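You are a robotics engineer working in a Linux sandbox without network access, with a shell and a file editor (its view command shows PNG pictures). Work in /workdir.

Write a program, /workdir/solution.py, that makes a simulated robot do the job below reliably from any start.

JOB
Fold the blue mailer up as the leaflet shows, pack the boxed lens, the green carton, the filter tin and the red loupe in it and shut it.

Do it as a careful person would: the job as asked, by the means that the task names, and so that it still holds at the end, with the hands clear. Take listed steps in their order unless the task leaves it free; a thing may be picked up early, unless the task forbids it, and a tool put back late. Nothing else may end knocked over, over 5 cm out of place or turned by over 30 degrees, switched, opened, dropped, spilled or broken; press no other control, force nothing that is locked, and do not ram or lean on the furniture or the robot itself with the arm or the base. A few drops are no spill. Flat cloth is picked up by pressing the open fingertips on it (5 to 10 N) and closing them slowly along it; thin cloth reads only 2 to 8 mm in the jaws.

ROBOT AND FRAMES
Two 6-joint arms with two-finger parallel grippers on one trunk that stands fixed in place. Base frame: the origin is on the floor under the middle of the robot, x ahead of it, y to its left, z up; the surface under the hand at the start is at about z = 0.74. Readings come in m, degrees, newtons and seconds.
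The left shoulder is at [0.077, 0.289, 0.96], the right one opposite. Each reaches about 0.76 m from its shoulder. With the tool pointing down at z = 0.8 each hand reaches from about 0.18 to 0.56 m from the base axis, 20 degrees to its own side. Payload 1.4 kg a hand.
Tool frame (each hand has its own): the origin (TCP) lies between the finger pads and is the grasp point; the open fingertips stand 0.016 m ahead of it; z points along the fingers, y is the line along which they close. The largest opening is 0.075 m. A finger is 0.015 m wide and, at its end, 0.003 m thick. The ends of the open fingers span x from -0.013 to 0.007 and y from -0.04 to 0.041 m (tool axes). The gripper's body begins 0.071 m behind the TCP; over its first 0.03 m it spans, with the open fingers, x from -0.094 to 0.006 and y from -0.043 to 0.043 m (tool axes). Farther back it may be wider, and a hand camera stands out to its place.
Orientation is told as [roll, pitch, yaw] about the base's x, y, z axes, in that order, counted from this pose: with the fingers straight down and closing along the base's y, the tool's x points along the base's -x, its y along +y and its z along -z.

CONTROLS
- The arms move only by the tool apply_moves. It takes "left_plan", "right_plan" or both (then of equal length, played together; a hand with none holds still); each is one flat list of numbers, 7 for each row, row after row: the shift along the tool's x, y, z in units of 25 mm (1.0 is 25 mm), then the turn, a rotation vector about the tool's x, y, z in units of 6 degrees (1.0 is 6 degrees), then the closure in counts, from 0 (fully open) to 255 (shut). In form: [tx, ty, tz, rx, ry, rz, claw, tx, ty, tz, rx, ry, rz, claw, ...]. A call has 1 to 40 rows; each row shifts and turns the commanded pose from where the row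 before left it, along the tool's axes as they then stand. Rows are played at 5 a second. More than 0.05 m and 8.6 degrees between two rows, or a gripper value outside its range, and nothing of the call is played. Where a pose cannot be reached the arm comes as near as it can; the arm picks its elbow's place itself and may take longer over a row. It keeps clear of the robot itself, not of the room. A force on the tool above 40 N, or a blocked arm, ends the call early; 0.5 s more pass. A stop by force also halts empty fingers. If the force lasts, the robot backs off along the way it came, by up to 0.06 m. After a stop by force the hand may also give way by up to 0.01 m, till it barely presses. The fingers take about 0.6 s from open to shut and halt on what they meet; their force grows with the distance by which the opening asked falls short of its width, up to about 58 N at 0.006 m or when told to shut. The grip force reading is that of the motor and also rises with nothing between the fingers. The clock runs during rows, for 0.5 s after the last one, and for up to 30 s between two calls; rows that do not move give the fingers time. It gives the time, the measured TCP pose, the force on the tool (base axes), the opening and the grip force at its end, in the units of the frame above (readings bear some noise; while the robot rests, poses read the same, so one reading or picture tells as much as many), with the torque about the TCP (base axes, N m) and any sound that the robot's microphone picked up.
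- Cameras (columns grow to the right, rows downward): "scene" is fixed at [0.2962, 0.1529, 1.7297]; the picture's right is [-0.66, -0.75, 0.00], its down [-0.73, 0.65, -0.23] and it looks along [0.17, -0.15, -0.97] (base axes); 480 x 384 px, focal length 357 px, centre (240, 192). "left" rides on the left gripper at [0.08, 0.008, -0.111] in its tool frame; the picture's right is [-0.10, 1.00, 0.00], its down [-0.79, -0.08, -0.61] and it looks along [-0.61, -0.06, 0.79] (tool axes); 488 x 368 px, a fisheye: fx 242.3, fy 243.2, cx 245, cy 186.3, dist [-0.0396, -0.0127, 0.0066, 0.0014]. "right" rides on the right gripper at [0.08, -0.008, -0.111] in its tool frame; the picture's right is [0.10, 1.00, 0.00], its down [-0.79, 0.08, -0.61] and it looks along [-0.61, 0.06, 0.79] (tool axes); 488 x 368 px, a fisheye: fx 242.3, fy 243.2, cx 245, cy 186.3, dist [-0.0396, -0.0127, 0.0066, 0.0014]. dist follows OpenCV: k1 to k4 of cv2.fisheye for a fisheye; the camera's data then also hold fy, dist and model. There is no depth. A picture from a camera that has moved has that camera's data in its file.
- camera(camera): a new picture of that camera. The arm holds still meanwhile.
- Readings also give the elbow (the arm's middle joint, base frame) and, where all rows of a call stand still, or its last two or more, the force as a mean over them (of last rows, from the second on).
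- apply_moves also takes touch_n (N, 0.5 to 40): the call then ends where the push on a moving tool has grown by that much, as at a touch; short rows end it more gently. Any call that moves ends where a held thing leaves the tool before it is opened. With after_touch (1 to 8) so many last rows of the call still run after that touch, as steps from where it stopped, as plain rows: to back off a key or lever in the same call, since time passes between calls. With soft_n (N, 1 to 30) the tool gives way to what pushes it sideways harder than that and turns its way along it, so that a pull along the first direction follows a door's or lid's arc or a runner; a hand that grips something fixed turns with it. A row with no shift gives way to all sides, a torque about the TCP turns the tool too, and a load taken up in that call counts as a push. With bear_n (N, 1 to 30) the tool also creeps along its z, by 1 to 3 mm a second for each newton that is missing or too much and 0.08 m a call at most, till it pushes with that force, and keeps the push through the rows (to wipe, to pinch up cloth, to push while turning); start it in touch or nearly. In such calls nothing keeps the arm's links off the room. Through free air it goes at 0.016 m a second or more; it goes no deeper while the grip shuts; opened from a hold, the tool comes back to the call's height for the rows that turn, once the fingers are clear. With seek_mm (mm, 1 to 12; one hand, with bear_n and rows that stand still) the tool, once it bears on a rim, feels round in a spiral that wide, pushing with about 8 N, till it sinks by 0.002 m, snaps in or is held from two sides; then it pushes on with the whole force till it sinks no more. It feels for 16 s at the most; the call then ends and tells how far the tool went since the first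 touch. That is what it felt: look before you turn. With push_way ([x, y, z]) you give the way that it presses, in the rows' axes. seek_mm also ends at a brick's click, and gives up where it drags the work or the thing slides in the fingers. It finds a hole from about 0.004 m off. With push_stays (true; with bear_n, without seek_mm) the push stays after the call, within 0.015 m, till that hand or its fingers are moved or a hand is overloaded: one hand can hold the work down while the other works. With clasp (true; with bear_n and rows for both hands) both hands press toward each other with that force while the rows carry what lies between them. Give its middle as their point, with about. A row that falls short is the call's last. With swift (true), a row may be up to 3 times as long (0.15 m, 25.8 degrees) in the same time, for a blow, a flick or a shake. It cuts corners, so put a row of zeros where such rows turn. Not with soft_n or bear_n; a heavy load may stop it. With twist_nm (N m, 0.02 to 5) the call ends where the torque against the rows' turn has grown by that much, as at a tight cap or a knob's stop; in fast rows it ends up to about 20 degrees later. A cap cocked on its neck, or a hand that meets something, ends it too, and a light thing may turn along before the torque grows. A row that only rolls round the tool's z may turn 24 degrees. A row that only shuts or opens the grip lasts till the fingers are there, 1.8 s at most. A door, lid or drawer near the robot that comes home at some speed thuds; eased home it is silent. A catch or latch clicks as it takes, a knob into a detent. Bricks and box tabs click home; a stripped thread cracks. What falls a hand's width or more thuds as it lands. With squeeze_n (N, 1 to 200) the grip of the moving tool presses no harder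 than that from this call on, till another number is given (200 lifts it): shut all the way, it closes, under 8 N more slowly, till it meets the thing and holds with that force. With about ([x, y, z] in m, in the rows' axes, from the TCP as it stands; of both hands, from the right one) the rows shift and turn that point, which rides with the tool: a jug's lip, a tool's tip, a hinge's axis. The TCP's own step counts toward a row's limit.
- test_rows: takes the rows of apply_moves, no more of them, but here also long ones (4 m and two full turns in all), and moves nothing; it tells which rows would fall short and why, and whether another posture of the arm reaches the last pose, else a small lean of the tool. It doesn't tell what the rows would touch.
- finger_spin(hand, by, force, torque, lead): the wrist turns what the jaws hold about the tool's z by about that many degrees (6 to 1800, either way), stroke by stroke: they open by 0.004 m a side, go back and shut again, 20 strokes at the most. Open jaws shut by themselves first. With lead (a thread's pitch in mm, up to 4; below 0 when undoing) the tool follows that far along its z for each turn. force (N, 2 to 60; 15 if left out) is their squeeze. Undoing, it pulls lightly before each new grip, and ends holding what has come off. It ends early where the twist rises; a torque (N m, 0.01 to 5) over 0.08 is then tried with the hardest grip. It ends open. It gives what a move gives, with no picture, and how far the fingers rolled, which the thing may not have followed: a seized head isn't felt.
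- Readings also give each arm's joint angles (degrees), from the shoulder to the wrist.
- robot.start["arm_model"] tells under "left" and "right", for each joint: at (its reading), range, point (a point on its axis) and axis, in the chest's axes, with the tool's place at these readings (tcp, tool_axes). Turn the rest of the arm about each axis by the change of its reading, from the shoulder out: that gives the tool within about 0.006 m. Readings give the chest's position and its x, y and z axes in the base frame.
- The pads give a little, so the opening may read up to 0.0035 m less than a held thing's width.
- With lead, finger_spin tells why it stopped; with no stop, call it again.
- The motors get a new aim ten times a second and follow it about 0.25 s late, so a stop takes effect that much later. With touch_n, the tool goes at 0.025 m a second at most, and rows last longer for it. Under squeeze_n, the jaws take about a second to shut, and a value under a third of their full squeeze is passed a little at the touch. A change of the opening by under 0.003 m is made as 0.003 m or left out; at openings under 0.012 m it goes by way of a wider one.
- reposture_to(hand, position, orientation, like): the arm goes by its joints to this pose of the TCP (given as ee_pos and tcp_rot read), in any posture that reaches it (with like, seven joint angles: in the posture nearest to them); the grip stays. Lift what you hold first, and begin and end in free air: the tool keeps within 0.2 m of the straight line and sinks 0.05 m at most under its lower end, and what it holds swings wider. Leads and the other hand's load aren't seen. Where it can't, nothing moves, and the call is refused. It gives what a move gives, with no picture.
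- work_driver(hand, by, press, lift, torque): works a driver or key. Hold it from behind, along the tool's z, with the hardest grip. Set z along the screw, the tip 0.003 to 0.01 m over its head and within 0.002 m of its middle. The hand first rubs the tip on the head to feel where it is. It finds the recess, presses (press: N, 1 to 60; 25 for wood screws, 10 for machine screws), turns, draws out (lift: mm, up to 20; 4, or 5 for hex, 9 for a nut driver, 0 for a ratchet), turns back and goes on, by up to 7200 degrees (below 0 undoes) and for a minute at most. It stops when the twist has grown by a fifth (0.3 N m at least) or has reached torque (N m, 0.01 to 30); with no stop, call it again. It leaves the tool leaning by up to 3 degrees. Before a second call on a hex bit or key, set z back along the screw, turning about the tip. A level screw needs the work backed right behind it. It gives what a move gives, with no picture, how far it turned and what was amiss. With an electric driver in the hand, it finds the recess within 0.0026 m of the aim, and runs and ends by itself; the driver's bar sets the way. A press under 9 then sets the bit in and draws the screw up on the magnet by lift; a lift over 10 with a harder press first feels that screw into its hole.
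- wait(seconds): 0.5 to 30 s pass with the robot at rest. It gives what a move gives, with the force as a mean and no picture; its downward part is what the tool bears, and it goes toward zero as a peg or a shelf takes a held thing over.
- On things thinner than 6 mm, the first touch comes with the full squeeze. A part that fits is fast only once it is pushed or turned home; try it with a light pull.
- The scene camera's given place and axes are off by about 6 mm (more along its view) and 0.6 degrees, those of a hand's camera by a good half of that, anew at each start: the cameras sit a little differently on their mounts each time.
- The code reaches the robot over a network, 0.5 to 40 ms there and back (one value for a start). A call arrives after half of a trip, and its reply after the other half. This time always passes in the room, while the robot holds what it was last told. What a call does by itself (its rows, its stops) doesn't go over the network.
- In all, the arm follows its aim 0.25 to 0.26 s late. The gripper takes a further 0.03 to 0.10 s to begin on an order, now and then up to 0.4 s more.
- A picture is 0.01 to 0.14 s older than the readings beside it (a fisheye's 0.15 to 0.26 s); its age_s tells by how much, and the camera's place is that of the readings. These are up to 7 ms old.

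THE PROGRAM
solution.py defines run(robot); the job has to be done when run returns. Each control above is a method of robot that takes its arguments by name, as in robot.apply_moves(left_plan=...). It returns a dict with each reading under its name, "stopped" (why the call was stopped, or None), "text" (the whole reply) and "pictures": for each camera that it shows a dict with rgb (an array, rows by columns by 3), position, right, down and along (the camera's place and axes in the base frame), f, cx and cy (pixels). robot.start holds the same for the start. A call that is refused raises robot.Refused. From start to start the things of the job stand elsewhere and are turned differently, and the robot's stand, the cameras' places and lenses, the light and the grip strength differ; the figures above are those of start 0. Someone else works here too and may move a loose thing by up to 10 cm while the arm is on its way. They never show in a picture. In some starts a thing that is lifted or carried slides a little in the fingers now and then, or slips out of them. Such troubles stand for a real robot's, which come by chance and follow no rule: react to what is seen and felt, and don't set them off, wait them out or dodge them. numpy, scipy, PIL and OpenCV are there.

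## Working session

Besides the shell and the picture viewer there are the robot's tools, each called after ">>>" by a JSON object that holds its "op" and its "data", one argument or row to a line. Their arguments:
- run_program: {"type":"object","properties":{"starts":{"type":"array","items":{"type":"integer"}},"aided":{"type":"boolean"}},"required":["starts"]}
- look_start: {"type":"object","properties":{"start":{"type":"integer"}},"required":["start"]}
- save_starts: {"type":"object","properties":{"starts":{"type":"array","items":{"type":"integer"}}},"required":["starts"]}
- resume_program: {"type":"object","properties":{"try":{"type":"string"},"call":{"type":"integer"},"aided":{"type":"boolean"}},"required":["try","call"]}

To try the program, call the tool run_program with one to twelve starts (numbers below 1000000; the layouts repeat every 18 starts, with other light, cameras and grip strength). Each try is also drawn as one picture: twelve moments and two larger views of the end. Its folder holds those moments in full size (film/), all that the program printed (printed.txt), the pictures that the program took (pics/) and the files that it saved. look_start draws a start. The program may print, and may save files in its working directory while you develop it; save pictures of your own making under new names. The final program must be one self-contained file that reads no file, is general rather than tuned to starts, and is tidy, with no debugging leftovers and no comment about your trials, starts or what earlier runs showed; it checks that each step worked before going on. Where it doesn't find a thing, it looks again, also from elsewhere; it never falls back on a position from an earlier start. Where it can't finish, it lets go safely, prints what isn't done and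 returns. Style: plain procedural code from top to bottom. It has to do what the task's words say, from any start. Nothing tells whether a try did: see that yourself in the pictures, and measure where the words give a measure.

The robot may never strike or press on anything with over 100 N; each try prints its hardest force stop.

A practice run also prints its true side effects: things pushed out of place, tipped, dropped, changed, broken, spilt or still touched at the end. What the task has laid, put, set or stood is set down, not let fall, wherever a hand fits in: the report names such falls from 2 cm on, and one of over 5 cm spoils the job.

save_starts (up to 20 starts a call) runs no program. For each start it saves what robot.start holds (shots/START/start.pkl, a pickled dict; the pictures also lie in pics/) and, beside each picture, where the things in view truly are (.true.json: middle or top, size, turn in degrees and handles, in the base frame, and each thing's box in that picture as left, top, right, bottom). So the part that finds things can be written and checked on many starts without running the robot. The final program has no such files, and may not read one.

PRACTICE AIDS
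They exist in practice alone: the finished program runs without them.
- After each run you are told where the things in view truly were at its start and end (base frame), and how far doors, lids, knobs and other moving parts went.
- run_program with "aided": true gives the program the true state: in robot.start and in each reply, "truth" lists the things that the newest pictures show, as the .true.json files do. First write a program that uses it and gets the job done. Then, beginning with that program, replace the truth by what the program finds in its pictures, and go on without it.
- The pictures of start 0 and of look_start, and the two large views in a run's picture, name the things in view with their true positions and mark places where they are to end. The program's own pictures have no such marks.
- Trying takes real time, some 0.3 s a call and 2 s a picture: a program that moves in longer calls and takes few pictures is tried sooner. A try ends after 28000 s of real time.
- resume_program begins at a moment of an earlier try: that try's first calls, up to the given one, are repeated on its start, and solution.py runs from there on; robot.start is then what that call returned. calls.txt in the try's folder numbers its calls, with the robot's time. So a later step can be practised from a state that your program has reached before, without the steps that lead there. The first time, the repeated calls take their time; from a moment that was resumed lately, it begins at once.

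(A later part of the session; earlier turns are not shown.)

```bash
cd /workdir; cat src/b_blank.py src/d_see.py
```

```text
# ---------------------------------------------------------------- the mailer

def arc(x, y, radius, first, last, count):
    return [np.add((x, y), polar(radius, angle)) for angle in np.linspace(first, last, count)]


def rim_points(corners, step):
    """Points (m) round a flat outline (mm), about this many mm apart."""
    corners = np.c_[np.array(corners), np.zeros(len(corners))]
    return np.vstack([np.linspace(a, b, int(np.linalg.norm(b - a) / step) + 1, endpoint=False)
                      for a, b in zip(corners, np.roll(corners, -1, 0))]) / 1000


def make_panels():
    """Each panel of the flat blank: its parent, a point and the axis of its crease, its outline (mm).

    The origin is the middle of the base, y points to the lid and x to the right.
    """
    panels = {
        "base": (None, (0, 0), X, [(-93, -59), (93, -59), (93, 59), (-93, 59)]),
        "front": ("base", (0, -59), -X, [(-90, -117), *arc(0, -117, 10.5, 180, 0, 7), (90, -117), (90, -59), (-90, -59)]),
        "back": ("base", (0, 59), X, [(-90, 59), (90, 59), (90, 117), (-90, 117)]),
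        "lid": ("back", (0, 117), X, [(-83, 117), (83, 117), (83, 232), (-83, 232)]),
        "tuck": ("lid", (0, 232), X, [(-78, 232), (78, 232), *arc(58, 263, 20, 0, 90, 5), *arc(-58, 263, 20, 90, 180, 5)]),
    }
    for sign, side in ((1, "R"), (-1, "L")):
        for name, parent, x, outline in (
                ("fear", "front", 90, [(90, -116), (121, -113), (145, -99), (145, -62), (90, -61)]),
                ("bear", "back", 90, [(90, 61), (145, 62), (145, 99), (121, 113), (90, 116)]),
                ("outer", "base", 93, [(93, -59.5), (151.5, -59.5), (151.5, 59.5), (93, 59.5)]),
                ("top", "outer" + side, 151.5, [(151.5, -57), (158, -57), (158, 57), (151.5, 57)]),
                ("inner", "top" + side, 158, [(158, -56), (215, -54), (215, 54), (158, 56)]),
                ("wing", "lid", 82, [(82, 120), (95, 123), (110, 134), (122, 150), (131, 167), (131, 209), (82, 225)])):
            panels[name + side] = (parent, (sign * x, 0), -sign * Y, [(sign * a, b) for a, b in outline][::sign])
    return {name: SimpleNamespace(parent=parent, pivot=np.array([*pivot, 0]) / 1000, axis=axis, rim=rim_points(outline, 5))
            for name, (parent, pivot, axis, outline) in panels.items()}


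PANELS = make_panels()


def panel_poses(box):
    """Axes and origin of each panel in the base frame, for a mailer at this place and with these fold angles."""
    poses = {}
    for name, panel in PANELS.items():
        if panel.parent is None:
            poses[name] = rot(Z, box["yaw"]), np.array([box["x"], box["y"], TABLE + 0.0015])
        else:
            (R, t), fold = poses[panel.parent], rot(panel.axis, box.get(name, 0))
            poses[name] = R @ fold, t + R @ (panel.pivot - fold @ panel.pivot)
    return poses


def card_points(box):
    """Points all over the card."""
    points = []
    for name, (R, t) in panel_poses(box).items():
        rim = PANELS[name].rim
        points += [(rim * share + rim.mean(0) * (1 - share)) @ R.T + t for share in (1, 0.75, 0.5, 0.25)]
    return np.vstack(points)




# ---------------------------------------------------------------- the things to pack

def make_item(size, place, pitch):
    """Size (mm), place in the mailer (mm to the left and to the back) and the pitch of the hand that gets it there."""
    round_ = size[0] == size[1]
    corners = arc(0, 0, 0.5, 0, 345, 24) if round_ else [(0.5, 0.5), (-0.5, 0.5), (-0.5, -0.5), (0.5, -0.5)]
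    return SimpleNamespace(size=size, round=round_, outline=np.multiply(corners, size[:2]) / 1000, place=place, pitch=pitch)


ITEMS = {"red loupe": make_item((38, 38, 28), (-33, 35), 43), "boxed lens": make_item((52, 36, 27), (28, 33), 43),
         "filter tin": make_item((45, 45, 20), (35, -18), 27), "green carton": make_item((56, 34, 22), (-29, -16), 27)}


def item_points(name):
    """Points on the rim and the top of a thing."""
    item, (x, y, yaw) = ITEMS[name], world.items[name]
    rim = np.vstack(np.linspace(item.outline, np.roll(item.outline, 1, 0), 2 if item.round else 8))
    layers = [np.c_[rim * share, np.full(len(rim), item.size[2] * height / 1000)] for share, height in ((1, 0.4), (1, 1), (0.4, 1))]
    return np.vstack(layers) @ rot(Z, yaw).T + [x, y, TABLE]
# ---------------------------------------------------------------- seeing

def look(name):
    """A new picture, with its camera's true place."""
    picture = world.robot.camera(camera=name)["pictures"][name]
    R = Rotation.from_matrix(np.c_[picture["right"], picture["down"], picture["along"]]).as_matrix()
    view = SimpleNamespace(
        R=R, t=np.array(picture["position"]), dist=picture.get("dist") if name != "scene" else None,
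        focal=np.array([picture["f"], picture.get("fy", picture["f"])]), centre=np.array([picture["cx"], picture["cy"]]),
        rgb=cv2.GaussianBlur(np.float32(picture["rgb"]), (0, 0), 0.6))
    hand = next((hand for hand in world.hands.values() if hand.name == name), None)
    if hand:
        p, R = read_pose(hand)
        view.q, view.mount = read_joints(hand), (R.T @ view.R, R.T @ (view.t - p))
        view.R, view.t = hand_camera(hand, view)
    else:
        view.R, view.t = nudged(view, world.scene_error)
    balls = [blocking_balls(arm, read_joints(arm), read_gap(arm) / 1000) for arm in world.hands.values()]
    view.free = free_pixels(view, np.vstack(balls))
    view.blue = (view.rgb[..., 2] - view.rgb[..., 0]) / (view.rgb.sum(2) + 30)
    return view


def hand_camera(hand, view):
    p, R = true_pose(hand, view.q)
    return R @ hand.true.mount_turn @ view.mount[0], p + R @ (view.mount[1] + hand.true.mount_shift)


def nudged(view, error):
    """The camera's axes and place after a small turn (degrees) and shift (mm)."""
    return from_rotvec(np.radians(error[:3])) @ view.R, view.t + error[3:] / 1000


def blocking_balls(hand, q, gap):
    joints = chain(hand.true, q)[3]
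    return np.vstack([arm_balls(hand, q, gap), beads(joints[1], joints[2], 0.055, 6)]) + [0, 0, 0, 0.004]


def free_pixels(view, balls):
    """1 where the picture is not hidden by these balls, else 0."""
    free = np.zeros(view.rgb.shape[:2], np.float32)
    free[4:-4, 4:-4] = 1
    if view.dist is not None:
        free *= np.linalg.norm(np.dstack(np.indices(free.shape))[..., ::-1] - view.centre, axis=2) < 235
    depths = (balls[:, :3] - view.t) @ view.R[:, 2]
    for ball, depth in zip(balls, depths):
        if depth > 0.06:
            radius = view.focal[0] * ball[3] / (depth if view.dist is None else np.linalg.norm(ball[:3] - view.t))
            cv2.circle(free, np.int32(project(view, ball[:3])), int(radius + 1.5), 0, -1)
    return free


def project(view, points, pose=None):
    R, t = pose or (view.R, view.t)
    local = (points - t) @ R
    if view.dist is None:
        return view.centre + view.focal * local[..., :2] / local[..., 2:]
    aside = np.linalg.norm(local[..., :2], axis=-1, keepdims=True) + 1e-9
    angle = np.minimum(np.arctan2(aside, local[..., 2:]), 1.6)
    return view.centre + view.focal * local[..., :2] / aside * angle * np.polyval([*view.dist[::-1], 1], angle ** 2)


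def sample(image, pixels, outside=np.nan):
    """The image's values at these pixels."""
    if image.ndim == 3:
        return np.stack([sample(image[..., k], pixels, outside) for k in range(image.shape[2])], -1)
    return map_coordinates(image, [pixels[..., 1], pixels[..., 0]], order=1, cval=outside)


def descend(errors, x, spread, rounds, scale=np.inf):
    """Least squares with a prior round zero; errors beyond the scale count less. Gives the fit and its covariance."""
    for _ in range(rounds):
        r = errors(x)
        J = np.column_stack([(errors(x + step) - r) / step.sum() for step in np.diag(spread) / 100])
        weighted = J.T / (1 + (r / scale) ** 2)
        covariance = np.linalg.inv(weighted @ J + np.diag(spread ** -2.0))
        x = x - covariance @ (weighted @ r + x / spread ** 2)
    return x, covariance


def paint(shape, loops):
    """A picture of the filled loops."""
    image = np.zeros(shape[:2], np.uint8)
    for loop in loops:
        cv2.fillPoly(image, [np.int32(loop * 16)], 255, cv2.LINE_AA, 4)
    return np.float32(image) / 255


def card_rims(box, eye):
    """For each panel, points round the face that is turned to the eye."""
    return [PANELS[name].rim @ R.T + t + 0.0015 * R[:, 2] * np.tanh(300 * (eye - t) @ R[:, 2])
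            for name, (R, t) in panel_poses(box).items()]


def card_loops(view, box, pose=None):
    """The panels' outlines in the picture."""
    pose = pose or (view.R, view.t)
    return [project(view, rim, pose) for rim in card_rims(box, pose[1])]


def find_edges(view, pixels, normals, reach):
    """How far out along its normal the blue card ends at each pixel; nan where no such edge is seen."""
    offsets = np.arange(-reach - 2.5, reach + 2.6, 0.5)
    lines = pixels[:, None] + offsets[:, None] * normals[:, None]
    blue, colour = sample(view.blue, lines), sample(view.rgb, lines)
    light = colour.mean(2)
    fall = np.nan_to_num(blue[:, :-10] - blue[:, 10:]) * (light[:, 10:] > np.maximum(0.9 * light[:, :-10], 40))
    first = (fall * np.exp(-(offsets[5:-5] / reach) ** 2 / 3)).argmax(1)
    across = np.take_along_axis(colour, (first[:, None] + np.arange(11))[..., None], 1)
    change = across[:, -1] - across[:, 0]
    outer = np.einsum("nsc,nc->ns", across - across[:, :1], change) / ((change ** 2).sum(1)[:, None] + 1e-6)
    found = offsets[first] + 0.5 * ((1 - np.clip(outer, 0, 1)).sum(1) - 0.5)
    return np.where(fall[np.arange(len(first)), first] > 0.06, found, np.nan)


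def fit_outline(view, scene, spread, reaches):
    """Fit the card's outline to the picture. scene(x) gives the mailer and the camera's pose for the unknowns x.

    Gives x, its covariance, and the count and the share of the outline's points that then lie on an edge.
    """
    x = np.zeros(len(spread))
    for reach in reaches:
        loops = card_loops(view, *scene(x))
        pixels, card = np.vstack(loops), paint(view.rgb.shape, loops)
        normals = np.vstack([np.roll(loop, 1, 0) - np.roll(loop, -1, 0) for loop in loops]) @ [[0, 1], [-1, 0]]
        normals /= np.linalg.norm(normals, axis=1)[:, None] + 1e-9
        sides = [np.max([sample(card, pixels + way * far * normals, 1) for far in (2, 3.5, 5)], 0) > 0.3 for way in (1, -1)]
        normals[sides[0]] *= -1
        outline = np.flatnonzero((sides[0] != sides[1]) & (sample(view.free, pixels, 0) > 0.9))
        found = find_edges(view, pixels[outline], normals[outline], reach)
        used, found = outline[np.isfinite(found)], found[np.isfinite(found)]
        noise = max(reach / 4, 0.6)

        def errors(x):
            return (((np.vstack(card_loops(view, *scene(x))) - pixels)[used] * normals[used]).sum(1) - found) / noise

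        x, covariance = descend(errors, x, spread, 3, 1)
    hits = (np.abs(errors(x)) * noise < 1).sum()
    return x, covariance, hits, hits / max(len(outline), 1)


def table_grid(pitch):
    """Points all over the table's top, as rows along x and columns along y."""
    xs, ys = np.meshgrid(np.arange(0.05, 0.9, pitch), np.arange(-0.7, 0.65, pitch), indexing="ij")
    return np.dstack([xs, ys, np.full_like(xs, TABLE)])


def blue_votes(view):
    """For each pixel 1 if it is as blue as the card, -1 if it is not, and 0 if it is hidden."""
    pixels = project(view, table_grid(0.02)[12:30, 15:55])
    table = np.median(sample(view.blue, pixels[sample(view.free, pixels, 0) > 0.9]))
    return np.clip((view.blue - table) / 0.08 - 1, -1, 1) * view.free


def search_mailer(view, box):
    """The place and turn at which a mailer that is folded like this one best covers the blue in the picture."""
    pitch, half = 0.005, 64
    grid = table_grid(pitch)
    votes, best = np.pad(sample(blue_votes(view), project(view, grid), 0), half), (-np.inf,)
    for yaw in range(-180, 180, 4):
        rims = card_rims(dict(box, x=0.4, y=0, yaw=yaw), view.t)
        shadows = [view.t + (rim - view.t) * (view.t[2] - TABLE) / (view.t[2] - rim[:, 2:]) for rim in rims]
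        shape = paint((2 * half + 1,) * 2, [(shadow[:, 1::-1] - [0, 0.4]) / pitch + half for shadow in shadows])
        scores = cv2.matchTemplate(np.float32(votes), shape, cv2.TM_CCORR)
        best = max(best, (scores.max(), *grid.reshape(-1, 3)[scores.argmax(), :2], yaw))
    return dict(box, x=best[1], y=best[2], yaw=best[3])


def scan_mailer(view, box, spreads):
    """Try the unknowns one by one for the values at which the mailer best covers the blue."""
    votes, box, first = blue_votes(view), dict(box), box

    def score(name, change):
        trial = dict(box, **{name: first.get(name, 0) + change * spreads[name]})
        return (paint(votes.shape, card_loops(view, trial)) * votes).sum() - 6 * change ** 2

    for name in [*spreads] * 2:
        box[name] = first.get(name, 0) + spreads[name] * max(np.linspace(-3, 3, 19), key=lambda change: score(name, change))
    return box


def fit_mailer(view, box, loose, shift=8):
    """The mailer as the picture shows it, and the share of its outline that fits.

    loose gives the spread of the fold angles that may have changed, shift that of the place in mm.
    """
    spreads = dict(x=shift / 1000, y=shift / 1000, yaw=shift / 2, **loose)
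    box = scan_mailer(view, box, spreads)

    def scene(x):
        return dict(box, **{name: box[name] + change for name, change in zip(spreads, x)}), (view.R, view.t)

    x, _, hits, share = fit_outline(view, scene, np.array([*spreads.values()], float), (5, 3, 2, 2))
    return scene(x)[0], share if hits > 40 else 0


def find_leaflet(view):
    """How far away the leaflet's foot is, to judge by the nearest of its blue drawings."""
    grid = table_grid(0.005)
    card = cv2.dilate(paint(view.rgb.shape, card_loops(view, world.box)), np.ones((7, 7)))
    blue = sample(blue_votes(view) - card, project(view, grid), 0) > 0.3
    blue = cv2.erode(np.uint8(blue & (np.abs(grid[..., 1]) < 0.3) & (grid[..., 0] > 0.58)), np.ones((5, 7)))
    return grid[blue > 0, 0].min() - 0.04 if blue.any() else 0.6
```

```bash
cd /workdir; cat src/c_move.py src/e_start.py
```

```text
# ---------------------------------------------------------------- moving

FRICTION_BAND = np.array([0.25, 0.7, 0.5, 0.45, 0.45, 0.35])    # degrees that a joint trails its command
PLAY = np.array([0, 0, 0, 0.6, 0.6, 0.6])                        # degrees per N m that the readings miss
GIVE = np.degrees(1 / np.array([75, 75, 75, 11, 11, 10])) + PLAY  # degrees per N m in all
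MOST_LEAD = 0.108                                                # a command farther ahead counts as blocked
TIP = np.array([0.004, 0, 0.0135])                               # the shut fingertips in the tool frame
PALM = np.array([0.006, 0, -0.071])                               # the palm's edge on the camera's side
SWEEP = np.array([7, 7, 6, 4, 3, 2])                             # mm that the hand moves for a degree of each joint
OPEN = 75


def read_pose(hand):
    turn = Rotation.from_euler("xyz", world.reply[hand.name + "_tcp_rot"], degrees=True)
    return np.array(world.reply[hand.name + "_ee_pos"]), turn.as_matrix() @ DOWN


def read_joints(hand):
    return solve(hand.arm, *read_pose(hand), np.array(world.reply[hand.name + "_joint angles"])[JOINTS])[0]


def read_gap(hand):
    return world.reply[hand.name + "_gripper_width"] * 1000


def wrench(force, lever):
    return np.r_[force, np.cross(lever, force)]


def measured_pose(hand):
    q = read_joints(hand)
    _, R, J, _ = chain(hand.arm, q)
    return true_pose(hand, q + PLAY * (J.T @ wrench(world.reply[hand.name + "_force"], R @ TIP)))


def take_over(hand):
    """Go on from where the readings say that the hand is."""
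    hand.sent, hand.q = read_pose(hand), read_joints(hand)
    hand.aim, hand.force, hand.trail = true_pose(hand, hand.q), np.zeros(6), np.zeros(6)


def command(hand):
    """Tell the robot the pose that was last sent outright. Rows are only steps, and one that falls short shifts all after it."""
    p, R = hand.sent
    turn, joints = Rotation.from_matrix(R @ DOWN).as_euler("xyz", degrees=True), world.reply[hand.name + "_joint angles"]
    with suppress(world.robot.Refused):
        world.reply = world.robot.reposture_to(hand=hand.name, position=p.tolist(), orientation=turn.tolist(), like=list(map(float, joints)))


def make_hand(name, side):
    arm = read_arm(world.robot.start, name)
    hand = SimpleNamespace(name=name, side=side, arm=arm, true=bent_arm(arm, np.zeros(60)), load=None, holds=None,
                           friction=FRICTION_BAND, level=TABLE + 0.0025)
    hand.gap = read_gap(hand) / 1000
    take_over(hand)
    return hand


def other(hand):
    return world.hands[-hand.side]


def lead(hand, q, force):
    """How far the joint commands have to lie ahead for the hand to press with this force and torque."""
    J = chain(hand.arm, q)[2]
    ahead = GIVE * (J.T @ force)
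    return ahead * MOST_LEAD / max(np.linalg.norm(J[:3] @ np.radians(ahead)), MOST_LEAD)


def send(hand, path, **options):
    """Play a path of true TCP poses, each with an opening and the force that the tips are to press with."""
    rows, sources = [], []
    for index, (p, R, gap, force) in enumerate(path):
        q, miss = true_solve(hand, p, R, hand.q)
        if miss > 0.004:
            break
        hand.trail = np.clip(hand.trail + (q - hand.q) / 0.15, -1, 1)
        hand.q, hand.aim, hand.gap, hand.force = q, (p, R), gap, force
        q = q + lead(hand, q, force) + hand.friction * hand.trail
        first, last = hand.sent, chain(hand.arm, np.clip(q, *(hand.arm.range + [0.5, -0.5]).T))[:2]
        count = steps(first, last, 0.045, 8)
        for k in range(1, count + 1):
            (p0, R0), hand.sent = hand.sent, between(first, last, k / count)
            rows.append([*(R0.T @ (hand.sent[0] - p0) / 0.025), *(np.degrees(rotvec(R0.T @ hand.sent[1])) / 6),
                         np.clip(255 * (1 - gap * 1000 / OPEN), 0, 255)])
            sources.append(index)
    for k in range(0, len(rows), 40):
        plan = [float(value) for row in rows[k:k + 40] for value in row]
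        world.reply = world.robot.apply_moves(**{hand.name + "_plan": plan}, **options)
        why = world.reply["stopped"]
        if why:                            # a stop makes both arms slack
            partner = other(hand)
            pressing = (*partner.aim, partner.gap, partner.force)
            take_over(hand)
            take_over(partner)
            row = re.search(r"row (\d+).*held thing left", why)
            if row and not hand.load:      # card that gives way between the fingers reads as a thing that left them
                if pressing[3].any():
                    glide(partner, pressing)
                return send(hand, path[sources[min(k + int(row[1]) - 1, len(rows) - 1)]:], **options)
            raise Trouble(f"the {hand.name} arm was stopped: {why}")
        if "out of reach" in world.reply["text"]:
            take_over(hand)
            command(hand)
            raise Trouble(f"the {hand.name} arm fell short of a pose")
    if miss > 0.004:
        raise Trouble(f"a pose is out of the {hand.name} arm's reach")


def glide(hand, *marks, step=6, **options):
    """Move in straight lines through the marks, by this many mm a row."""
    path, last = [], (*hand.aim, hand.gap, hand.force)
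    for mark in marks:
        count = max(steps(last, mark, step / 1000, 5), int(np.linalg.norm(mark[3] - last[3]) / 3) + 1)
        for share in np.arange(1, count + 1) / count:
            path.append((*between(last, mark, share), *(a + (b - a) * share for a, b in zip(last[2:], mark[2:]))))
        last = mark
    send(hand, path, **options)


def follow(hand, *marks, most=8):
    """Lead the fingertips through the marks. Where they lag, push harder, by up to this many N."""
    extra = np.zeros(3)
    for p, R, gap, force in marks:
        for _ in range(3):
            glide(hand, (p, R, gap, force + wrench(extra, R @ TIP)))
            place, axes = measured_pose(hand)
            lag, J = p + R @ TIP - place - axes @ TIP, chain(hand.arm, hand.q)[2][:3]
            extra = extra + 0.8 * np.linalg.solve(J * np.radians(GIVE) @ J.T, lag)
            extra *= most / max(np.linalg.norm(extra), most)
            if np.linalg.norm(lag) < 0.004:
                break
        D.fine and note(hand, f'  lag {np.linalg.norm(lag) * 1e3:.0f} x{np.round(box_frame(hand)[1].T @ extra)}')


def obstacles(hand, but=None):
    """What the hand has to keep clear of: the other arm, and points on the card and the things."""
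    partner = other(hand)
    points = [item_points(name) for name in world.items if name not in (but, hand.load)]
    points.append(card_points(world.box) if world.box else np.zeros((1, 3)))
    return arm_balls(partner, partner.q, partner.gap), cKDTree(np.vstack(points))


def clearance(hand, q, gap, around, floor=TABLE + 0.03):
    """The least distance of the arm from the other arm, the trunk, the table, the leaflet, the card and the things."""
    balls = arm_balls(hand, q, gap)
    return min(ball_gap(balls, around[0]) - 0.01, trunk_gap(balls), (balls[:, 2] - balls[:, 3]).min() - floor,
               (np.maximum(world.far + 0.03 + 0.25 * (balls[:, 2] - TABLE) - balls[:, 0], np.abs(balls[:, 1]) - 0.35) - balls[:, 3]).min(),
               (around[1].query(balls[:, :3])[0] - balls[:, 3]).min())


def ease(hand, marks, around=None):
    """How well the arm can take these poses: its least room (mm) or twice its least joint margin (degrees)."""
    q, rooms = None, []
    for p, R, gap, force in marks:
        q, miss = true_solve(hand, p, R, q)
        if miss > 0.001:
            return -100
        rooms += [2 * joint_margin(hand.arm, q), 1000 * trunk_gap(arm_balls(hand, q + lead(hand, q, force), gap))]
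        rooms += [1000 * clearance(hand, q, gap, around, 0)] if around else []
    return min(rooms)


def joint_line(a, b):
    return np.linspace(a, b, int(np.abs((b - a) / [3, 3, 3, 5, 5, 7]).max()) + 2)[1:]


def find_way(hand, goal, gap, margin):
    """The shortest clear way to these joint angles that leads over some postures scattered round the direct one."""
    around, chance, count = obstacles(hand), np.random.default_rng(0), 400
    ends = [(q, clearance(hand, q, gap, around) - 0.003) for q in (hand.q, goal)]

    def clear(q):
        wanted = min(margin, *(room + np.abs(q - end).max() * margin / 38 for end, room in ends))
        return clearance(hand, q, gap, around) > wanted

    if all(map(clear, joint_line(hand.q, goal))):
        return joint_line(hand.q, goal)
    scatter = chance.normal(size=(count, 6)) * np.linspace(10, 130, count)[:, None] / SWEEP
    nodes = np.clip(hand.q + chance.random((count, 1)) * (goal - hand.q) + scatter, *(hand.arm.range + [5, -5]).T)
    raised = [solve(hand.arm, p + height * Z, R, q)[0] for q, (p, R, _, _) in ((q, chain(hand.arm, q)) for q, _ in ends)
              for height in (0.04, 0.08, 0.13, 0.18, 0.24)]
    nodes = np.array([hand.q, *filter(clear, [*raised, *nodes]), goal])
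    costs = cdist(nodes * SWEEP, nodes * SWEEP) + 20
    costs[-1, -1] = 0
    queue, ways = [(0, 0, 0, None)], {}
    for _ in range(4000):
        if not queue:
            break
        _, cost, node, before = heapq.heappop(queue)
        leg = [] if before is None or node in ways else list(joint_line(nodes[before], nodes[node]))
        if node not in ways and all(map(clear, leg[::3] + leg[1::3] + leg[2::3])):
            ways[node] = ways.get(before, []) + leg
            if node == len(nodes) - 1:
                return ways[node]
            for after in set(range(len(nodes))) - set(ways):
                heapq.heappush(queue, (cost + costs[node, after] + 1.5 * costs[after, -1], cost + costs[node, after], after, node))
    if margin > 0.01:
        return find_way(hand, goal, gap, 0.008)
    raise Trouble(f"no clear way for the {hand.name} arm")


def travel(hand, mark):
    """Move to the mark by the joints, by a detour if the direct way is not clear."""
    goal, miss = true_solve(hand, *mark[:2])
    if miss > 0.002:
        raise Trouble(f"a pose is out of the {hand.name} arm's reach")
    way = find_way(hand, goal, OPEN / 1000 if hand.load else max(hand.gap, mark[2]), 0.025)
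    send(hand, [(*true_pose(hand, q), *mark[2:]) for q in way[:-1]] + [mark, mark])
    if np.linalg.norm(read_pose(hand)[0] - chain(hand.arm, hand.q)[0]) > 0.005:
        before = np.linalg.norm(read_pose(hand)[0] - chain(hand.arm, hand.q)[0])
        command(hand)
        log('TIP resync', hand.name, round(before * 1e3), round(np.linalg.norm(read_pose(hand)[0] - chain(hand.arm, hand.q)[0]) * 1e3))


def tool_axes(yaw, pitch, roll):
    return rot(Z, yaw) @ rot(Y, roll) @ rot(X, pitch) @ np.array([[0, -1, 0], [-1, 0, 0], [0, 0, -1]])


def own_frame(hand, x=0.0, y=0.0, heading=0.0):
    """A hand's frame on the table: u to its own side, v away from the robot, z up."""
    return np.array([x, y, hand.level]), rot(Z, heading) @ np.c_[hand.side * Y, X, Z]


def box_frame(hand):
    """The hand's frame in the middle of the mailer's base, along its edges."""
    return own_frame(hand, world.box["x"], world.box["y"], wrap(world.box["yaw"], 90))


def mark(hand, place, tool, gap=0, finger=0, force=(0, 0, 0), frame=None, at=TIP):
    """Fingertip place (mm), tool angles (yaw, pitch, roll), opening (mm) and force (N) in the hand's frame.

    At no yaw the fingers' fins point along v and they close along u. Pitch leans the hand toward the robot,
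    roll to its own side. The place is that of the outer fingertip (finger 1), the inner one (-1) or their middle.
    """
    origin, axes = frame or box_frame(hand)
    R = tool_axes(*tool)
    p = np.array(place) / 1000 - R @ (TIP - Y * finger * gap / 2000)
    R = axes @ R @ np.diag([1, -hand.side, 1])
    return origin + axes @ p, R, gap / 1000, wrench(axes @ force, R @ at)


def fingertip(hand, finger=0, frame=None):
    """Where the fingertip is, in mm in the hand's frame."""
    origin, axes = frame or box_frame(hand)
    p, R = measured_pose(hand)
    return axes.T @ (p + R @ (TIP + Y * hand.side * finger * read_gap(hand) / 2000) - origin) * 1000


def shifted(hand, shift=(0, 0, 0), gap=None):
    """The hand's present aim, shifted by these mm in its frame and with no force."""
    gap = hand.gap if gap is None else gap / 1000
    return hand.aim[0] + box_frame(hand)[1] @ shift / 1000, hand.aim[1], gap, np.zeros(6)


def rest(hand):
    travel(hand, (*hand.rest, hand.gap, np.zeros(6)))


def withdraw():
    """After a trouble: let go of the card, draw both hands back along their fingers and bring them to rest."""
    hands = sorted(world.hands.values(), key=lambda hand: -np.linalg.norm(hand.aim[0] - hand.rest[0]))
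    for hand in hands:
        hand.holds = None
        with suppress(Trouble):
            gap = hand.gap * 1000 if hand.load else max(read_gap(hand), 20)
            glide(hand, *[shifted(hand, gap=gap)] * 3)
            if hand.aim[0][2] < hand.rest[0][2] - 0.02:
                glide(hand, (hand.aim[0] - 0.03 * hand.aim[1][:, 2] + 0.04 * Z, *shifted(hand)[1:]), step=10)
    for hand in hands * 2:
        with suppress(Trouble):
            rest(hand)
# ---------------------------------------------------------------- measuring the arms

def choose_rest(hand, view):
    """A waiting pose in which the arm leaves the scene camera a view of the work."""
    work = np.array([(x, y, TABLE) for x in np.linspace(0.2, 0.6, 5) for y in np.linspace(-0.27, 0.27, 7)])
    poses = []
    for out in range(15, 76, 15):
        frame = own_frame(hand, 0.06, 0.3 * hand.side, out * hand.side)
        pose = mark(hand, (0, 250, 170), (0, 10, 0), frame=frame)[:2]
        free = sample(free_pixels(view, blocking_balls(hand, true_solve(hand, *pose)[0], 0)), project(view, work), 0)
        poses.append((free.sum() - out / 15, pose))
    hand.rest = max(poses, key=lambda pose: pose[0])[1]


def survey_poses(hand, count):
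    """Poses all over the work place from which the hand's camera sees the flat mailer, in a short order."""
    chance, around, poses = np.random.default_rng(1), obstacles(hand), []
    middle = card_points(world.box).mean(0)
    for _ in range(3000):
        place = chance.uniform((-80, 290, 55), (220, 500, 150))
        tool = chance.uniform((-30, -15, -30), (110, 50, 50))
        pose = mark(hand, place, tool, OPEN, frame=own_frame(hand))
        toward = pose[1].T @ (middle - pose[0]) - [0.08, 0, -0.111]
        if len(poses) < count and toward @ [-0.61, 0, 0.79] > 0.65 * np.linalg.norm(toward):
            q, miss = true_solve(hand, *pose[:2])
            if miss < 1e-4 and joint_margin(hand.arm, q) > 8 and clearance(hand, q, OPEN / 1000, around) > 0.025:
                poses.append((q, pose))
    q, order = hand.q, []
    while poses:
        q, pose = poses.pop(np.argmin([np.linalg.norm((q - pose[0]) * SWEEP) for pose in poses]))
        order.append(pose)
    return order


def fit_camera(view, spread, reaches):
    """How far the camera is off, to judge by the flat mailer's outline."""
    return fit_outline(view, lambda x: (world.box, nudged(view, x)), np.repeat(spread, 3), reaches)


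def survey(hand):
    """Pictures of the flat mailer from many poses, each with the camera's pose that it shows."""
    views, lags = [], [FRICTION_BAND] * 6
    for pose in survey_poses(hand, 20):
        travel(hand, pose)
        glide(hand, pose)
        view = look(hand.name)
        lags.append((solve(hand.arm, *hand.sent, hand.q)[0] - view.q) * hand.trail)
        error, covariance, hits, share = fit_camera(view, (3.0, 10.0), (30, 30, 20, 12, 8, 5, 3, 3))
        log('view', hits, round(share, 2), error)
        if hits > 60 and share > 0.6:
            view.shown = nudged(view, error)
            view.weight = np.linalg.cholesky(np.linalg.inv(covariance + np.diag(np.repeat([0.15, 0.6], 3) ** 2))).T
            views.append(view)
    hand.friction = np.mean(lags, 0)
    rest(hand)
    return views


def calibrate(views):
    """Fit both arms and the mailer's place to the surveys."""
    origin = np.array([world.box["x"], world.box["y"], 0])

    def errors(x):
        turn, shift, rows = rot(Z, x[2]), np.r_[x[:2], 0], []
        for hand, terms in zip(world.hands.values(), x[3:].reshape(2, -1)):
            hand.true = bent_arm(hand.arm, terms)
            for view in views[hand.name]:
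                R, t = hand_camera(hand, view)
                off = np.r_[np.degrees(rotvec(turn @ view.shown[0] @ R.T)), (turn @ (view.shown[1] - origin) + origin + shift - t) * 1000]
                rows.append(view.weight @ off)
        return np.concatenate(rows)

    spread = np.r_[0.012, 0.012, 1, BEND_SPREAD, BEND_SPREAD]
    x = descend(errors, descend(errors, 0 * spread, spread, 2)[0], spread, 2, 2.5)[0]
    misfit = np.median(np.abs(errors(x)))
    log('TIP cal', round(misfit, 2), [len(v) for v in views.values()], x[:3], x[3:9].round(1), x[63:69].round(1))
    for name, change in zip(("x", "y", "yaw"), x):
        world.box[name] += change
    for hand in world.hands.values():
        hand.aim = true_pose(hand, hand.q)
    return misfit


def feel_level(hand):
    """Touch the flat card in a few places to learn at what height the fingertips meet the table."""
    spots = [R @ PANELS[name].rim.mean(0) + t for name, (R, t) in panel_poses(world.box).items() if "top" not in name]
    spots.sort(key=lambda spot: np.hypot(spot[0] - 0.39, spot[1] - 0.06 * hand.side))
    around, heights = obstacles(hand), []
    for spot, tool in zip(spots, itertools.cycle([(0, 15, 35), (40, 35, 0), (0, 15, 10)])):
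        frame = own_frame(hand, *spot[:2])
        high, low = (mark(hand, (0, 0, z), tool, force=(0, 0, -load), frame=frame) for z, load in ((35, 0), (2, 5)))
        if len(heights) < 3 and min(ease(hand, [high], around), ease(hand, [low]) - 15) > 15:
            travel(hand, high)
            glide(hand, (*low[:3], high[3]), low)
            heights.append(fingertip(hand, 0, frame)[2] - 3.5)
            glide(hand, high, step=12)
    hand.level += np.median(heights or [0]) / 1000
    log('TIP level', np.round(heights, 1), hand.friction.round(2))
    rest(hand)


def measure_robot():
    """Find the flat mailer, and use its known outline to measure the arms and the cameras."""
    view = look("scene")
    for hand in world.hands.values():
        choose_rest(hand, view)
        rest(hand)
    view = look("scene")
    world.box, share = fit_mailer(view, search_mailer(view, {}), {})
    world.far = find_leaflet(view)
    calibrate({hand.name: survey(hand) for hand in world.hands.values()})
    world.scene_error, _, hits, share = fit_camera(look("scene"), (0.6, 6.0), (8, 5, 3, 2))
    log('TIP scene', world.scene_error.round(1), hits, round(share, 2))
    for hand in world.hands.values():
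        feel_level(hand)
```

```bash
cd /workdir; cat src/f_fold.py
```

```text
# ---------------------------------------------------------------- folding

def hold(hand, u, v, tool, push=0, load=20, z=1, aside=0):
    """Press the card down with the shut fingertips."""
    travel(hand, mark(hand, (u - aside, v, z + 30), tool))
    glide(hand, mark(hand, (u, v, z), tool), mark(hand, (u, v, z), tool, force=(-push, 0, -load)))


def let_go(hand, shift=(0, 0, 90)):
    glide(hand, shifted(hand, (0, 0, 3)))
    glide(hand, shifted(hand, shift), step=20)
    rest(hand)


def crack(hand, hinge, length, v=0):
    """Break the crease of a flap that lies flat: push on its edge with a pad and lift it by friction.

    The first lift is short. After it the edge stands higher on the pad, which gives the next one a better hold.
    """
    def pad(r, z, push=0, lift=0):
        return mark(hand, (hinge + r, v, z), (0, 0, 12), 57, 1, (-push, 0, lift))

    def raised(angle, push, lift):
        return pad(*polar(length - 2, angle), push, lift)

    travel(hand, pad(length + 9, 90))
    for top in (17, 34, 34, 34, 34):
        glide(hand, pad(length + 9, 15), step=20)
        glide(hand, pad(length + 9, 0), pad(length + 5, 0, 0, -4), *(pad(length - 2, 0, push, -4) for push in (3, 5, 8, 12)),
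              raised(7, 12, 0), raised(13, 12, 2), raised(21, 11, 3), step=4)
        lift = 3
        for _ in range(6):
            r, _, z = fingertip(hand, 1) - [hinge, 0, 0]
            angle, held = np.degrees(np.arctan2(z, r)), length - 14 < np.hypot(r, z) < length + 8 and r > 0.4 * length
            note(hand, f'top {top} lift {lift} angle {angle:.0f} {held}', 1)
            if angle > top or not held:
                break
            lift += 1
            glide(hand, raised(angle + 10, np.interp(angle, (18, 34), (11, 5)), lift * np.interp(angle, (18, 34), (1, 0.5))), step=4)
        glide(hand, pad(r + 3, z, 2), pad(length + 20, z + 5), step=8)
        if held and angle > 30:
            glide(hand, pad(length + 25, 80), step=20)
            return
    raise Trouble("a crease does not give way")


def on_arc(hand, hinge, v, stations):
    """Marks for shut fingertips that push a flap round. A station: radius, angle, the hand's roll, force."""
    marks = []
    for radius, angle, roll, force in stations:
        cos, sin = polar(1, angle)
        marks.append(mark(hand, (hinge + radius * cos, v, radius * sin + 1.5), (0, 15, roll), force=(-force * sin, 0, force * cos)))
    return marks


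def raise_flap(hand, hinge, length, v):
    """Get under a cracked flap and push it past the upright."""
    r = length - 12
    glide(hand, mark(hand, (hinge + length + 14, v, 30), (0, 15, 40)), step=20)
    glide(hand, *on_arc(hand, hinge, v, [(length + 14, 2, 40, 0)]))
    follow(hand, *on_arc(hand, hinge, v, [(length + 10, 2, 40, 0), (r + 3, 4, 40, 1), (r + 2, 20, 40, 3), (r, 45, 40, 4), (r, 68, 40, 5),
                                          (r, 88, 40, 5), (r, 106, 40, 5), (r, 122, 40, 6), (r, 138, 40, 6)]))


def leave_flap(hand, hinge, v, radius):
    """Let a flap that is pressed over come back slowly."""
    glide(hand, *on_arc(hand, hinge, v, [(radius, 130, 40, 3), (radius - 2, 110, 40, 0), (radius, 85, 40, 0), (radius + 10, 50, 40, 0)]))
    note(hand, 'left')


def fold_double(hand, hinge, length):
    """Fold a flap right over onto its neighbour, so that it then stays a little past the upright."""
    crack(hand, hinge, length)
    raise_flap(hand, hinge, length, 0)
    r = length - 16
    glide(hand, *on_arc(hand, hinge, 0, [(r, 160, 35, 8), (r, 178, 32, 9), (r, 178, 32, 14)]))
    note(hand, 'pressed')
    leave_flap(hand, hinge, 0, r)
    let_go(hand)
    let_go(other(hand), (0, 0, 40))


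def press_wall(hand, v, *stations):
    """Press down on a wall that leans in. The force is so steep that it also keeps the mailer from sliding."""
    marks = []
    for angle, load in stations:
        u, z = polar(46, angle)
        marks.append(mark(hand, (59 + u, v, z + 1.5), (0, 5, 38), force=(-0.25 * load, 0, -load)))
    glide(hand, *marks)
    note(hand, stations[-1])


def lift_by_flap(hand, hinge, length, angle):
    """Break the crease of a flat panel: take the flap that stands at its end and lift it."""
    def grip(z, gap, turn=0):
        r, z = rot(Z, turn)[:2, :2] @ [length - 4, z]
        return mark(hand, (hinge + r, 0, z), (0, 10, -0.7 * turn), gap)

    travel(hand, grip(100, 45))
    glide(hand, grip(24, 45), step=12)
    glide(hand, grip(24, 0), grip(24, 0), grip(24, 0), grip(24, 0))
    glide(hand, *(grip(24, 0, turn) for turn in np.linspace(5, angle, 5)))
    note(hand, 'lifted')
    glide(hand, grip(24, 0, angle / 2.5), step=10)
    glide(hand, *[grip(24, 45, angle / 2.5)] * 3, grip(90, 45, angle / 2.5), step=12)


def start_front_wall(hand):
    hold(other(hand), 0, 20, (0, 10, 45), push=4)
    crack(hand, 59, 58, 28)
    world.box["front"] = 25
    rest(hand)
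    let_go(other(hand), (0, 0, 40))


def fold_tuck(hand):
    hold(other(hand), -150, 0, (90, 45, 0), push=6)
    fold_double(hand, 232, 51)


def fold_back_wall(hand):
    """Fold the back wall well over. It springs back till the lid leans out of the way."""
    hold(other(hand), 28, 0, (0, 2, 52), load=18, push=2)
    lift_by_flap(hand, 59, 173, 42)
    glide(hand, mark(hand, (262, 0, 110), (0, 15, 45)), mark(hand, (262, 0, 20), (0, 15, 45)), step=20)
    glide(hand, *on_arc(hand, 59, 0, [(200, 4, 45, 0), (160, 7, 48, 0), (155, 25, 50, 1), (140, 42, 50, 1), (95, 55, 50, 2)]))
    follow(hand, *on_arc(hand, 59, 0, [(52, 70, 45, 4), (48, 90, 40, 5), (48, 106, 40, 5), (48, 120, 40, 6), (47, 132, 40, 6)]))
    leave_flap(hand, 59, 0, 46)
    world.box["back"] = 72
    let_go(hand, (150, 0, 0))
    let_go(other(hand), (60, 0, 60))


def fold_front_wall(hand):
    hold(other(hand), 22, -40, (40, 35, -20), push=4, aside=10)
    travel(hand, mark(hand, (131, 24, 60), (0, 15, 40)))
    raise_flap(hand, 59, 58, 24)
    press_wall(hand, 24, (145, 12), (155, 20), (165, 24))
    leave_flap(hand, 59, 24, 44)
    world.box.update(front=85, fearL=-35, fearR=-35)
    let_go(hand)
    let_go(other(hand), (-10, -10, 70))


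def turn_mailer(hand, x, y):
    """Take the front wall and slide the mailer to this place, with its lid away from the robot."""
    box = world.box
    first = np.array([box["x"], box["y"], wrap(box["yaw"], 90)])
    last = np.array([x, y, first[2] + wrap(-90 - box["yaw"])])

    def grip(z, gap, share=0):
        frame = own_frame(hand, *(first + (last - first) * share))
        return mark(hand, (-62, -28, z), (0, 20, 0), gap, frame=frame)

    travel(hand, grip(100, 45))
    glide(hand, grip(28, 45), step=12)
    glide(hand, *[grip(28, 0)] * 4)
    glide(hand, *(grip(32, 0, share) for share in np.linspace(0, 1, 19)), grip(28, 0, 1), step=8)
    note(hand, 'carried')
    box.update(x=x, y=y, yaw=-90)
    glide(hand, *[grip(28, 45, 1)] * 3, grip(100, 45, 1), step=12)
    rest(hand)


def hold_front(hand, load=12, push=0, lift=0):
    """Take the front wall, which sets it upright, and press the mailer down by it, or lift it by so many mm."""
    def grip(v, z, gap, force=(0, 0, 0)):
        return mark(hand, (30, v, z), (90, 38, 0), gap, force=force)

    if not hand.holds:
        travel(hand, grip(-65, 95, 45))
        glide(hand, grip(-63, 25, 45), step=12)
        glide(hand, *[grip(-59, 25, 0)] * 4)
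        world.box["front"], hand.holds = 90, "front"
    glide(hand, grip(-59, 25 + lift, 0), grip(-58, 25 + lift, 0, (-push, 0, -load)))
    note(hand, 'front')


def leave_front(hand):
    hand.holds = None
    glide(hand, shifted(hand), *[shifted(hand, gap=35)] * 3)
    glide(hand, shifted(hand, (0, -3, 75)), step=15)
    rest(hand)


def turn_ear(hand, end, stations):
    """Lead an ear round its upright crease with the shut fingertips. A station: the ear's angle, the tool's angles."""
    marks = []
    for angle, tool in stations:
        cos, sin = polar(1, angle)
        marks.append(mark(hand, (90 + 38 * cos + 5 * sin, end * (61 - 38 * sin + 5 * cos), 18), tool))
    glide(hand, marks[0])
    follow(hand, *marks[1:], most=5)
    tool = stations[-4][1]
    glide(hand, *marks[-2:-5:-1], mark(hand, (135, end * 10, 18), tool), mark(hand, (150, -10, 90), tool), step=10)
    note(hand, 'left')


def fold_back_ear(hand):
    travel(hand, mark(hand, (175, 128, 60), (3, 10, 50)))
    glide(hand, mark(hand, (140, 125, 18), (8, 8, 52)), step=12)
    turn_ear(hand, 1, [(-65, (10, 5, 54)), (-30, (10, 0, 56)), (0, (0, 0, 56)), (30, (-5, 5, 56)), (60, (-10, 10, 56)),
                       (90, (-20, 15, 56)), (120, (-25, 22, 56)), (150, (-30, 30, 54)), (173, (-25, 42, 52))])


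def fold_front_ear(hand):
    travel(hand, mark(hand, (102, -106, 80), (60, 40, -5)))
    turn_ear(hand, -1, [(-68, (60, 40, -5)), (-35, (54, 42, -5)), (0, (48, 45, 0)), (30, (42, 45, 10)), (60, (38, 42, 22)),
                        (90, (30, 35, 32)), (120, (20, 25, 40)), (150, (5, 15, 42)), (173, (0, 12, 42))])


def at_lid(hand, out, angle, gap, force=(0, 0, 0)):
    """A mark on the lid, with the back wall folded by this angle, or so many mm farther out along the fingers."""
    up, aside = polar(out, 68)
    v, z = polar(102 + up, angle)
    return mark(hand, (62 + aside, 59 + v, z), (90, 68, 0), gap, force=force)


def hold_lid(hand, push=0):
    """Take the lid from the side and hold the back wall upright: if it leans, its ear stands too high for the side wall."""
    angle = world.box["back"]
    travel(hand, at_lid(hand, 95, angle, 65))
    glide(hand, at_lid(hand, 0, angle, 65), step=12)
    glide(hand, *[at_lid(hand, 0, angle, 0)] * 4, at_lid(hand, 0, 88, 0), at_lid(hand, 0, 88, 0, (-push, 0, -12)))
    world.box["back"] = 88
    note(hand, 'lid')


def leave_lid(hand, angle):
    """Let the back wall come back to about this angle, and let go."""
    glide(hand, at_lid(hand, 0, 88, 0), *[at_lid(hand, 0, angle, 50)] * 3)
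    glide(hand, at_lid(hand, 95, angle, 50), step=12)
    world.box["back"] = angle
    rest(hand)


def at_side(hand, radius, angle, force=0, roll=42, gap=0, v=-8):
    """A mark for the inner fingertip under a side that is turned up by this angle."""
    cos, sin = polar(1, angle)
    place = (93 + radius * cos + 2 * sin, v, radius * sin + 2)
    return mark(hand, place, (0, 45 - 0.4 * roll, roll), gap, -1, (-force * sin, 0, force * cos))


def crease_side(hand):
    """Break the three creases of a side. The other hand lifts the mailer for the fingertips to get under it."""
    travel(hand, at_side(hand, 150, 20, v=-25))
    hold_front(other(hand), 0, lift=24)
    follow(hand, at_side(hand, 138, 1.5, v=-25), at_side(hand, 112, 2, v=-25), at_side(hand, 110, 8, v=-22))
    hold_front(other(hand), 20, 3)
    follow(hand, at_side(hand, 106, 16, 1, v=-18), at_side(hand, 100, 32, 2, v=-12), at_side(hand, 96, 50, 2),
           at_side(hand, 94, 70, 2), at_side(hand, 94, 88, 2), at_side(hand, 94, 98, 3), at_side(hand, 94, 106, 4), most=6)
    glide(hand, *(at_side(hand, 94, angle) for angle in (90, 60, 30)), at_side(hand, 150, 25))
    note(hand, 'creased')


def raise_side(hand):
    """Stand a creased side up with the inner fingertip, and open the hand meanwhile."""
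    travel(hand, at_side(hand, 150, 15))
    glide(hand, at_side(hand, 110, 15), at_side(hand, 84, 30, 1))
    follow(hand, at_side(hand, 73, 48, 2, 42, 10), at_side(hand, 71, 66, 2, 36, 35), at_side(hand, 71, 80, 3, 30, 55), most=4)
    glide(hand, at_side(hand, 71, 88, 3, 26, 55))
    note(hand, 'raised', -1)


def roll_side(hand):
    """Fold the narrow top of a side, then lead its inner wall down while the outer finger backs the outer wall."""
    for u, v, z, roll, gap, force in (
            (92, -6, 73, 26, 55, (-8, 0, -3)), (89, -4, 73, 26, 55, (-9, 0, -5)), (83, 0, 69, 26, 52, (-6, 0, -8)),
            (78, 0, 61, 26, 45, (-3, 0, -9)), (75, -4, 65, 26, 42, (-1, 0, -2)), (60, -10, 63, 25, 45, (-2, 0, -2)),
            (56, -12, 48, 10, 44, (-1, 0, -4)), (58, -12, 38, 0, 40, (0, 0, -5)), (63, -4, 29, 0, 35, (0, 0, -4)),
            (69, 6, 22, 0, 29, (0, 0, -3)), (76, 16, 18, 0, 22, (0, 0, -2))):
        glide(hand, mark(hand, (u, v, z), (0, 45 - 0.4 * roll, roll), gap, -1, force))
        note(hand, (u, z), -1)


def lock_side(hand):
    """Pinch the wall, so that its tabs stand over their slots, press on its top with the palm and ease the grip."""
    def palm(z, gap, load):
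        return mark(hand, (90, 18, z), (0, 45, 0), gap, force=(0, load / 10, -load), at=PALM)

    follow(hand, palm(17, 20, 0), palm(17, 20, 0), most=7)
    note(hand, 'palm', 1)
    for a in [(15, 0, 3), (13, 0, 22), (13, 7, 22), (13, 10, 22), (13, 14, 22), (13, 20, 0), (18, 30, 0)]:
        glide(hand, *[palm(*a)] * 3)
        note(hand, a, 1)
    glide(hand, shifted(hand, (0, -24, 16)), shifted(hand, (0, -40, 50)), shifted(hand, (20, -55, 90)), step=12)


def at_wing(hand, radius, angle, z, tool, gap, finger=0, force=0, behind=0):
    """A mark on the arc of a wing, with the lid upright."""
    cos, sin = polar(1, angle)
    lean = z / np.tan(np.radians(world.box["back"]))
    place = (82 + radius * cos + behind * sin, 60 + lean - radius * sin + behind * cos, z)
    return mark(hand, place, tool, gap, finger, (-force * sin, -force * cos, 0))


def twist_wing(hand):
    """Break a wing's crease by turning the wing between the fingers."""
    def grip(radius, angle, gap):
        return at_wing(hand, radius, angle, 120 + (radius - 22) / 2, (90 - angle, 60, 0), gap)

    travel(hand, grip(85, 0, 40))
    glide(hand, grip(22, 0, 40), step=12)
    glide(hand, *[grip(22, 0, 0)] * 4, *(grip(22, angle, 0) for angle in range(10, 61, 10)))
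    note(hand, 'turned')
    glide(hand, grip(22, 30, 0), *[grip(22, 30, 25)] * 3, grip(75, 30, 25), step=10)
    world.box["wing" + hand.name[0].upper()] = 28


def wrap_wing(hand):
    """Fold a wing flat onto the lid with one finger while the other backs the lid. Tells whether it then held both."""
    def tip(radius, angle, gap, force=0):
        return at_wing(hand, radius, angle, 114, (90, 68, 0), gap, -1, force, 3)

    travel(hand, tip(75, -5, 50))
    follow(hand, *(tip(*station) for station in (
        (35, -5, 50), (35, 40, 55, 2), (35, 75, 58, 3), (34, 100, 58, 3), (32, 125, 46, 3))), most=4)
    glide(hand, *(tip(*station) for station in ((29, 150, 28, 3), (27, 172, 12, 2), (27, 176, 0), (27, 176, 0), (27, 176, 0))))
    note(hand, 'wrapped')
    doubled = read_gap(hand) > 3.5
    glide(hand, tip(27, 150, 30), tip(33, 110, 58), tip(50, 60, 62), tip(90, 30, 62))
    world.box["wing" + hand.name[0].upper()] = 92 if doubled else 30
    return doubled
```

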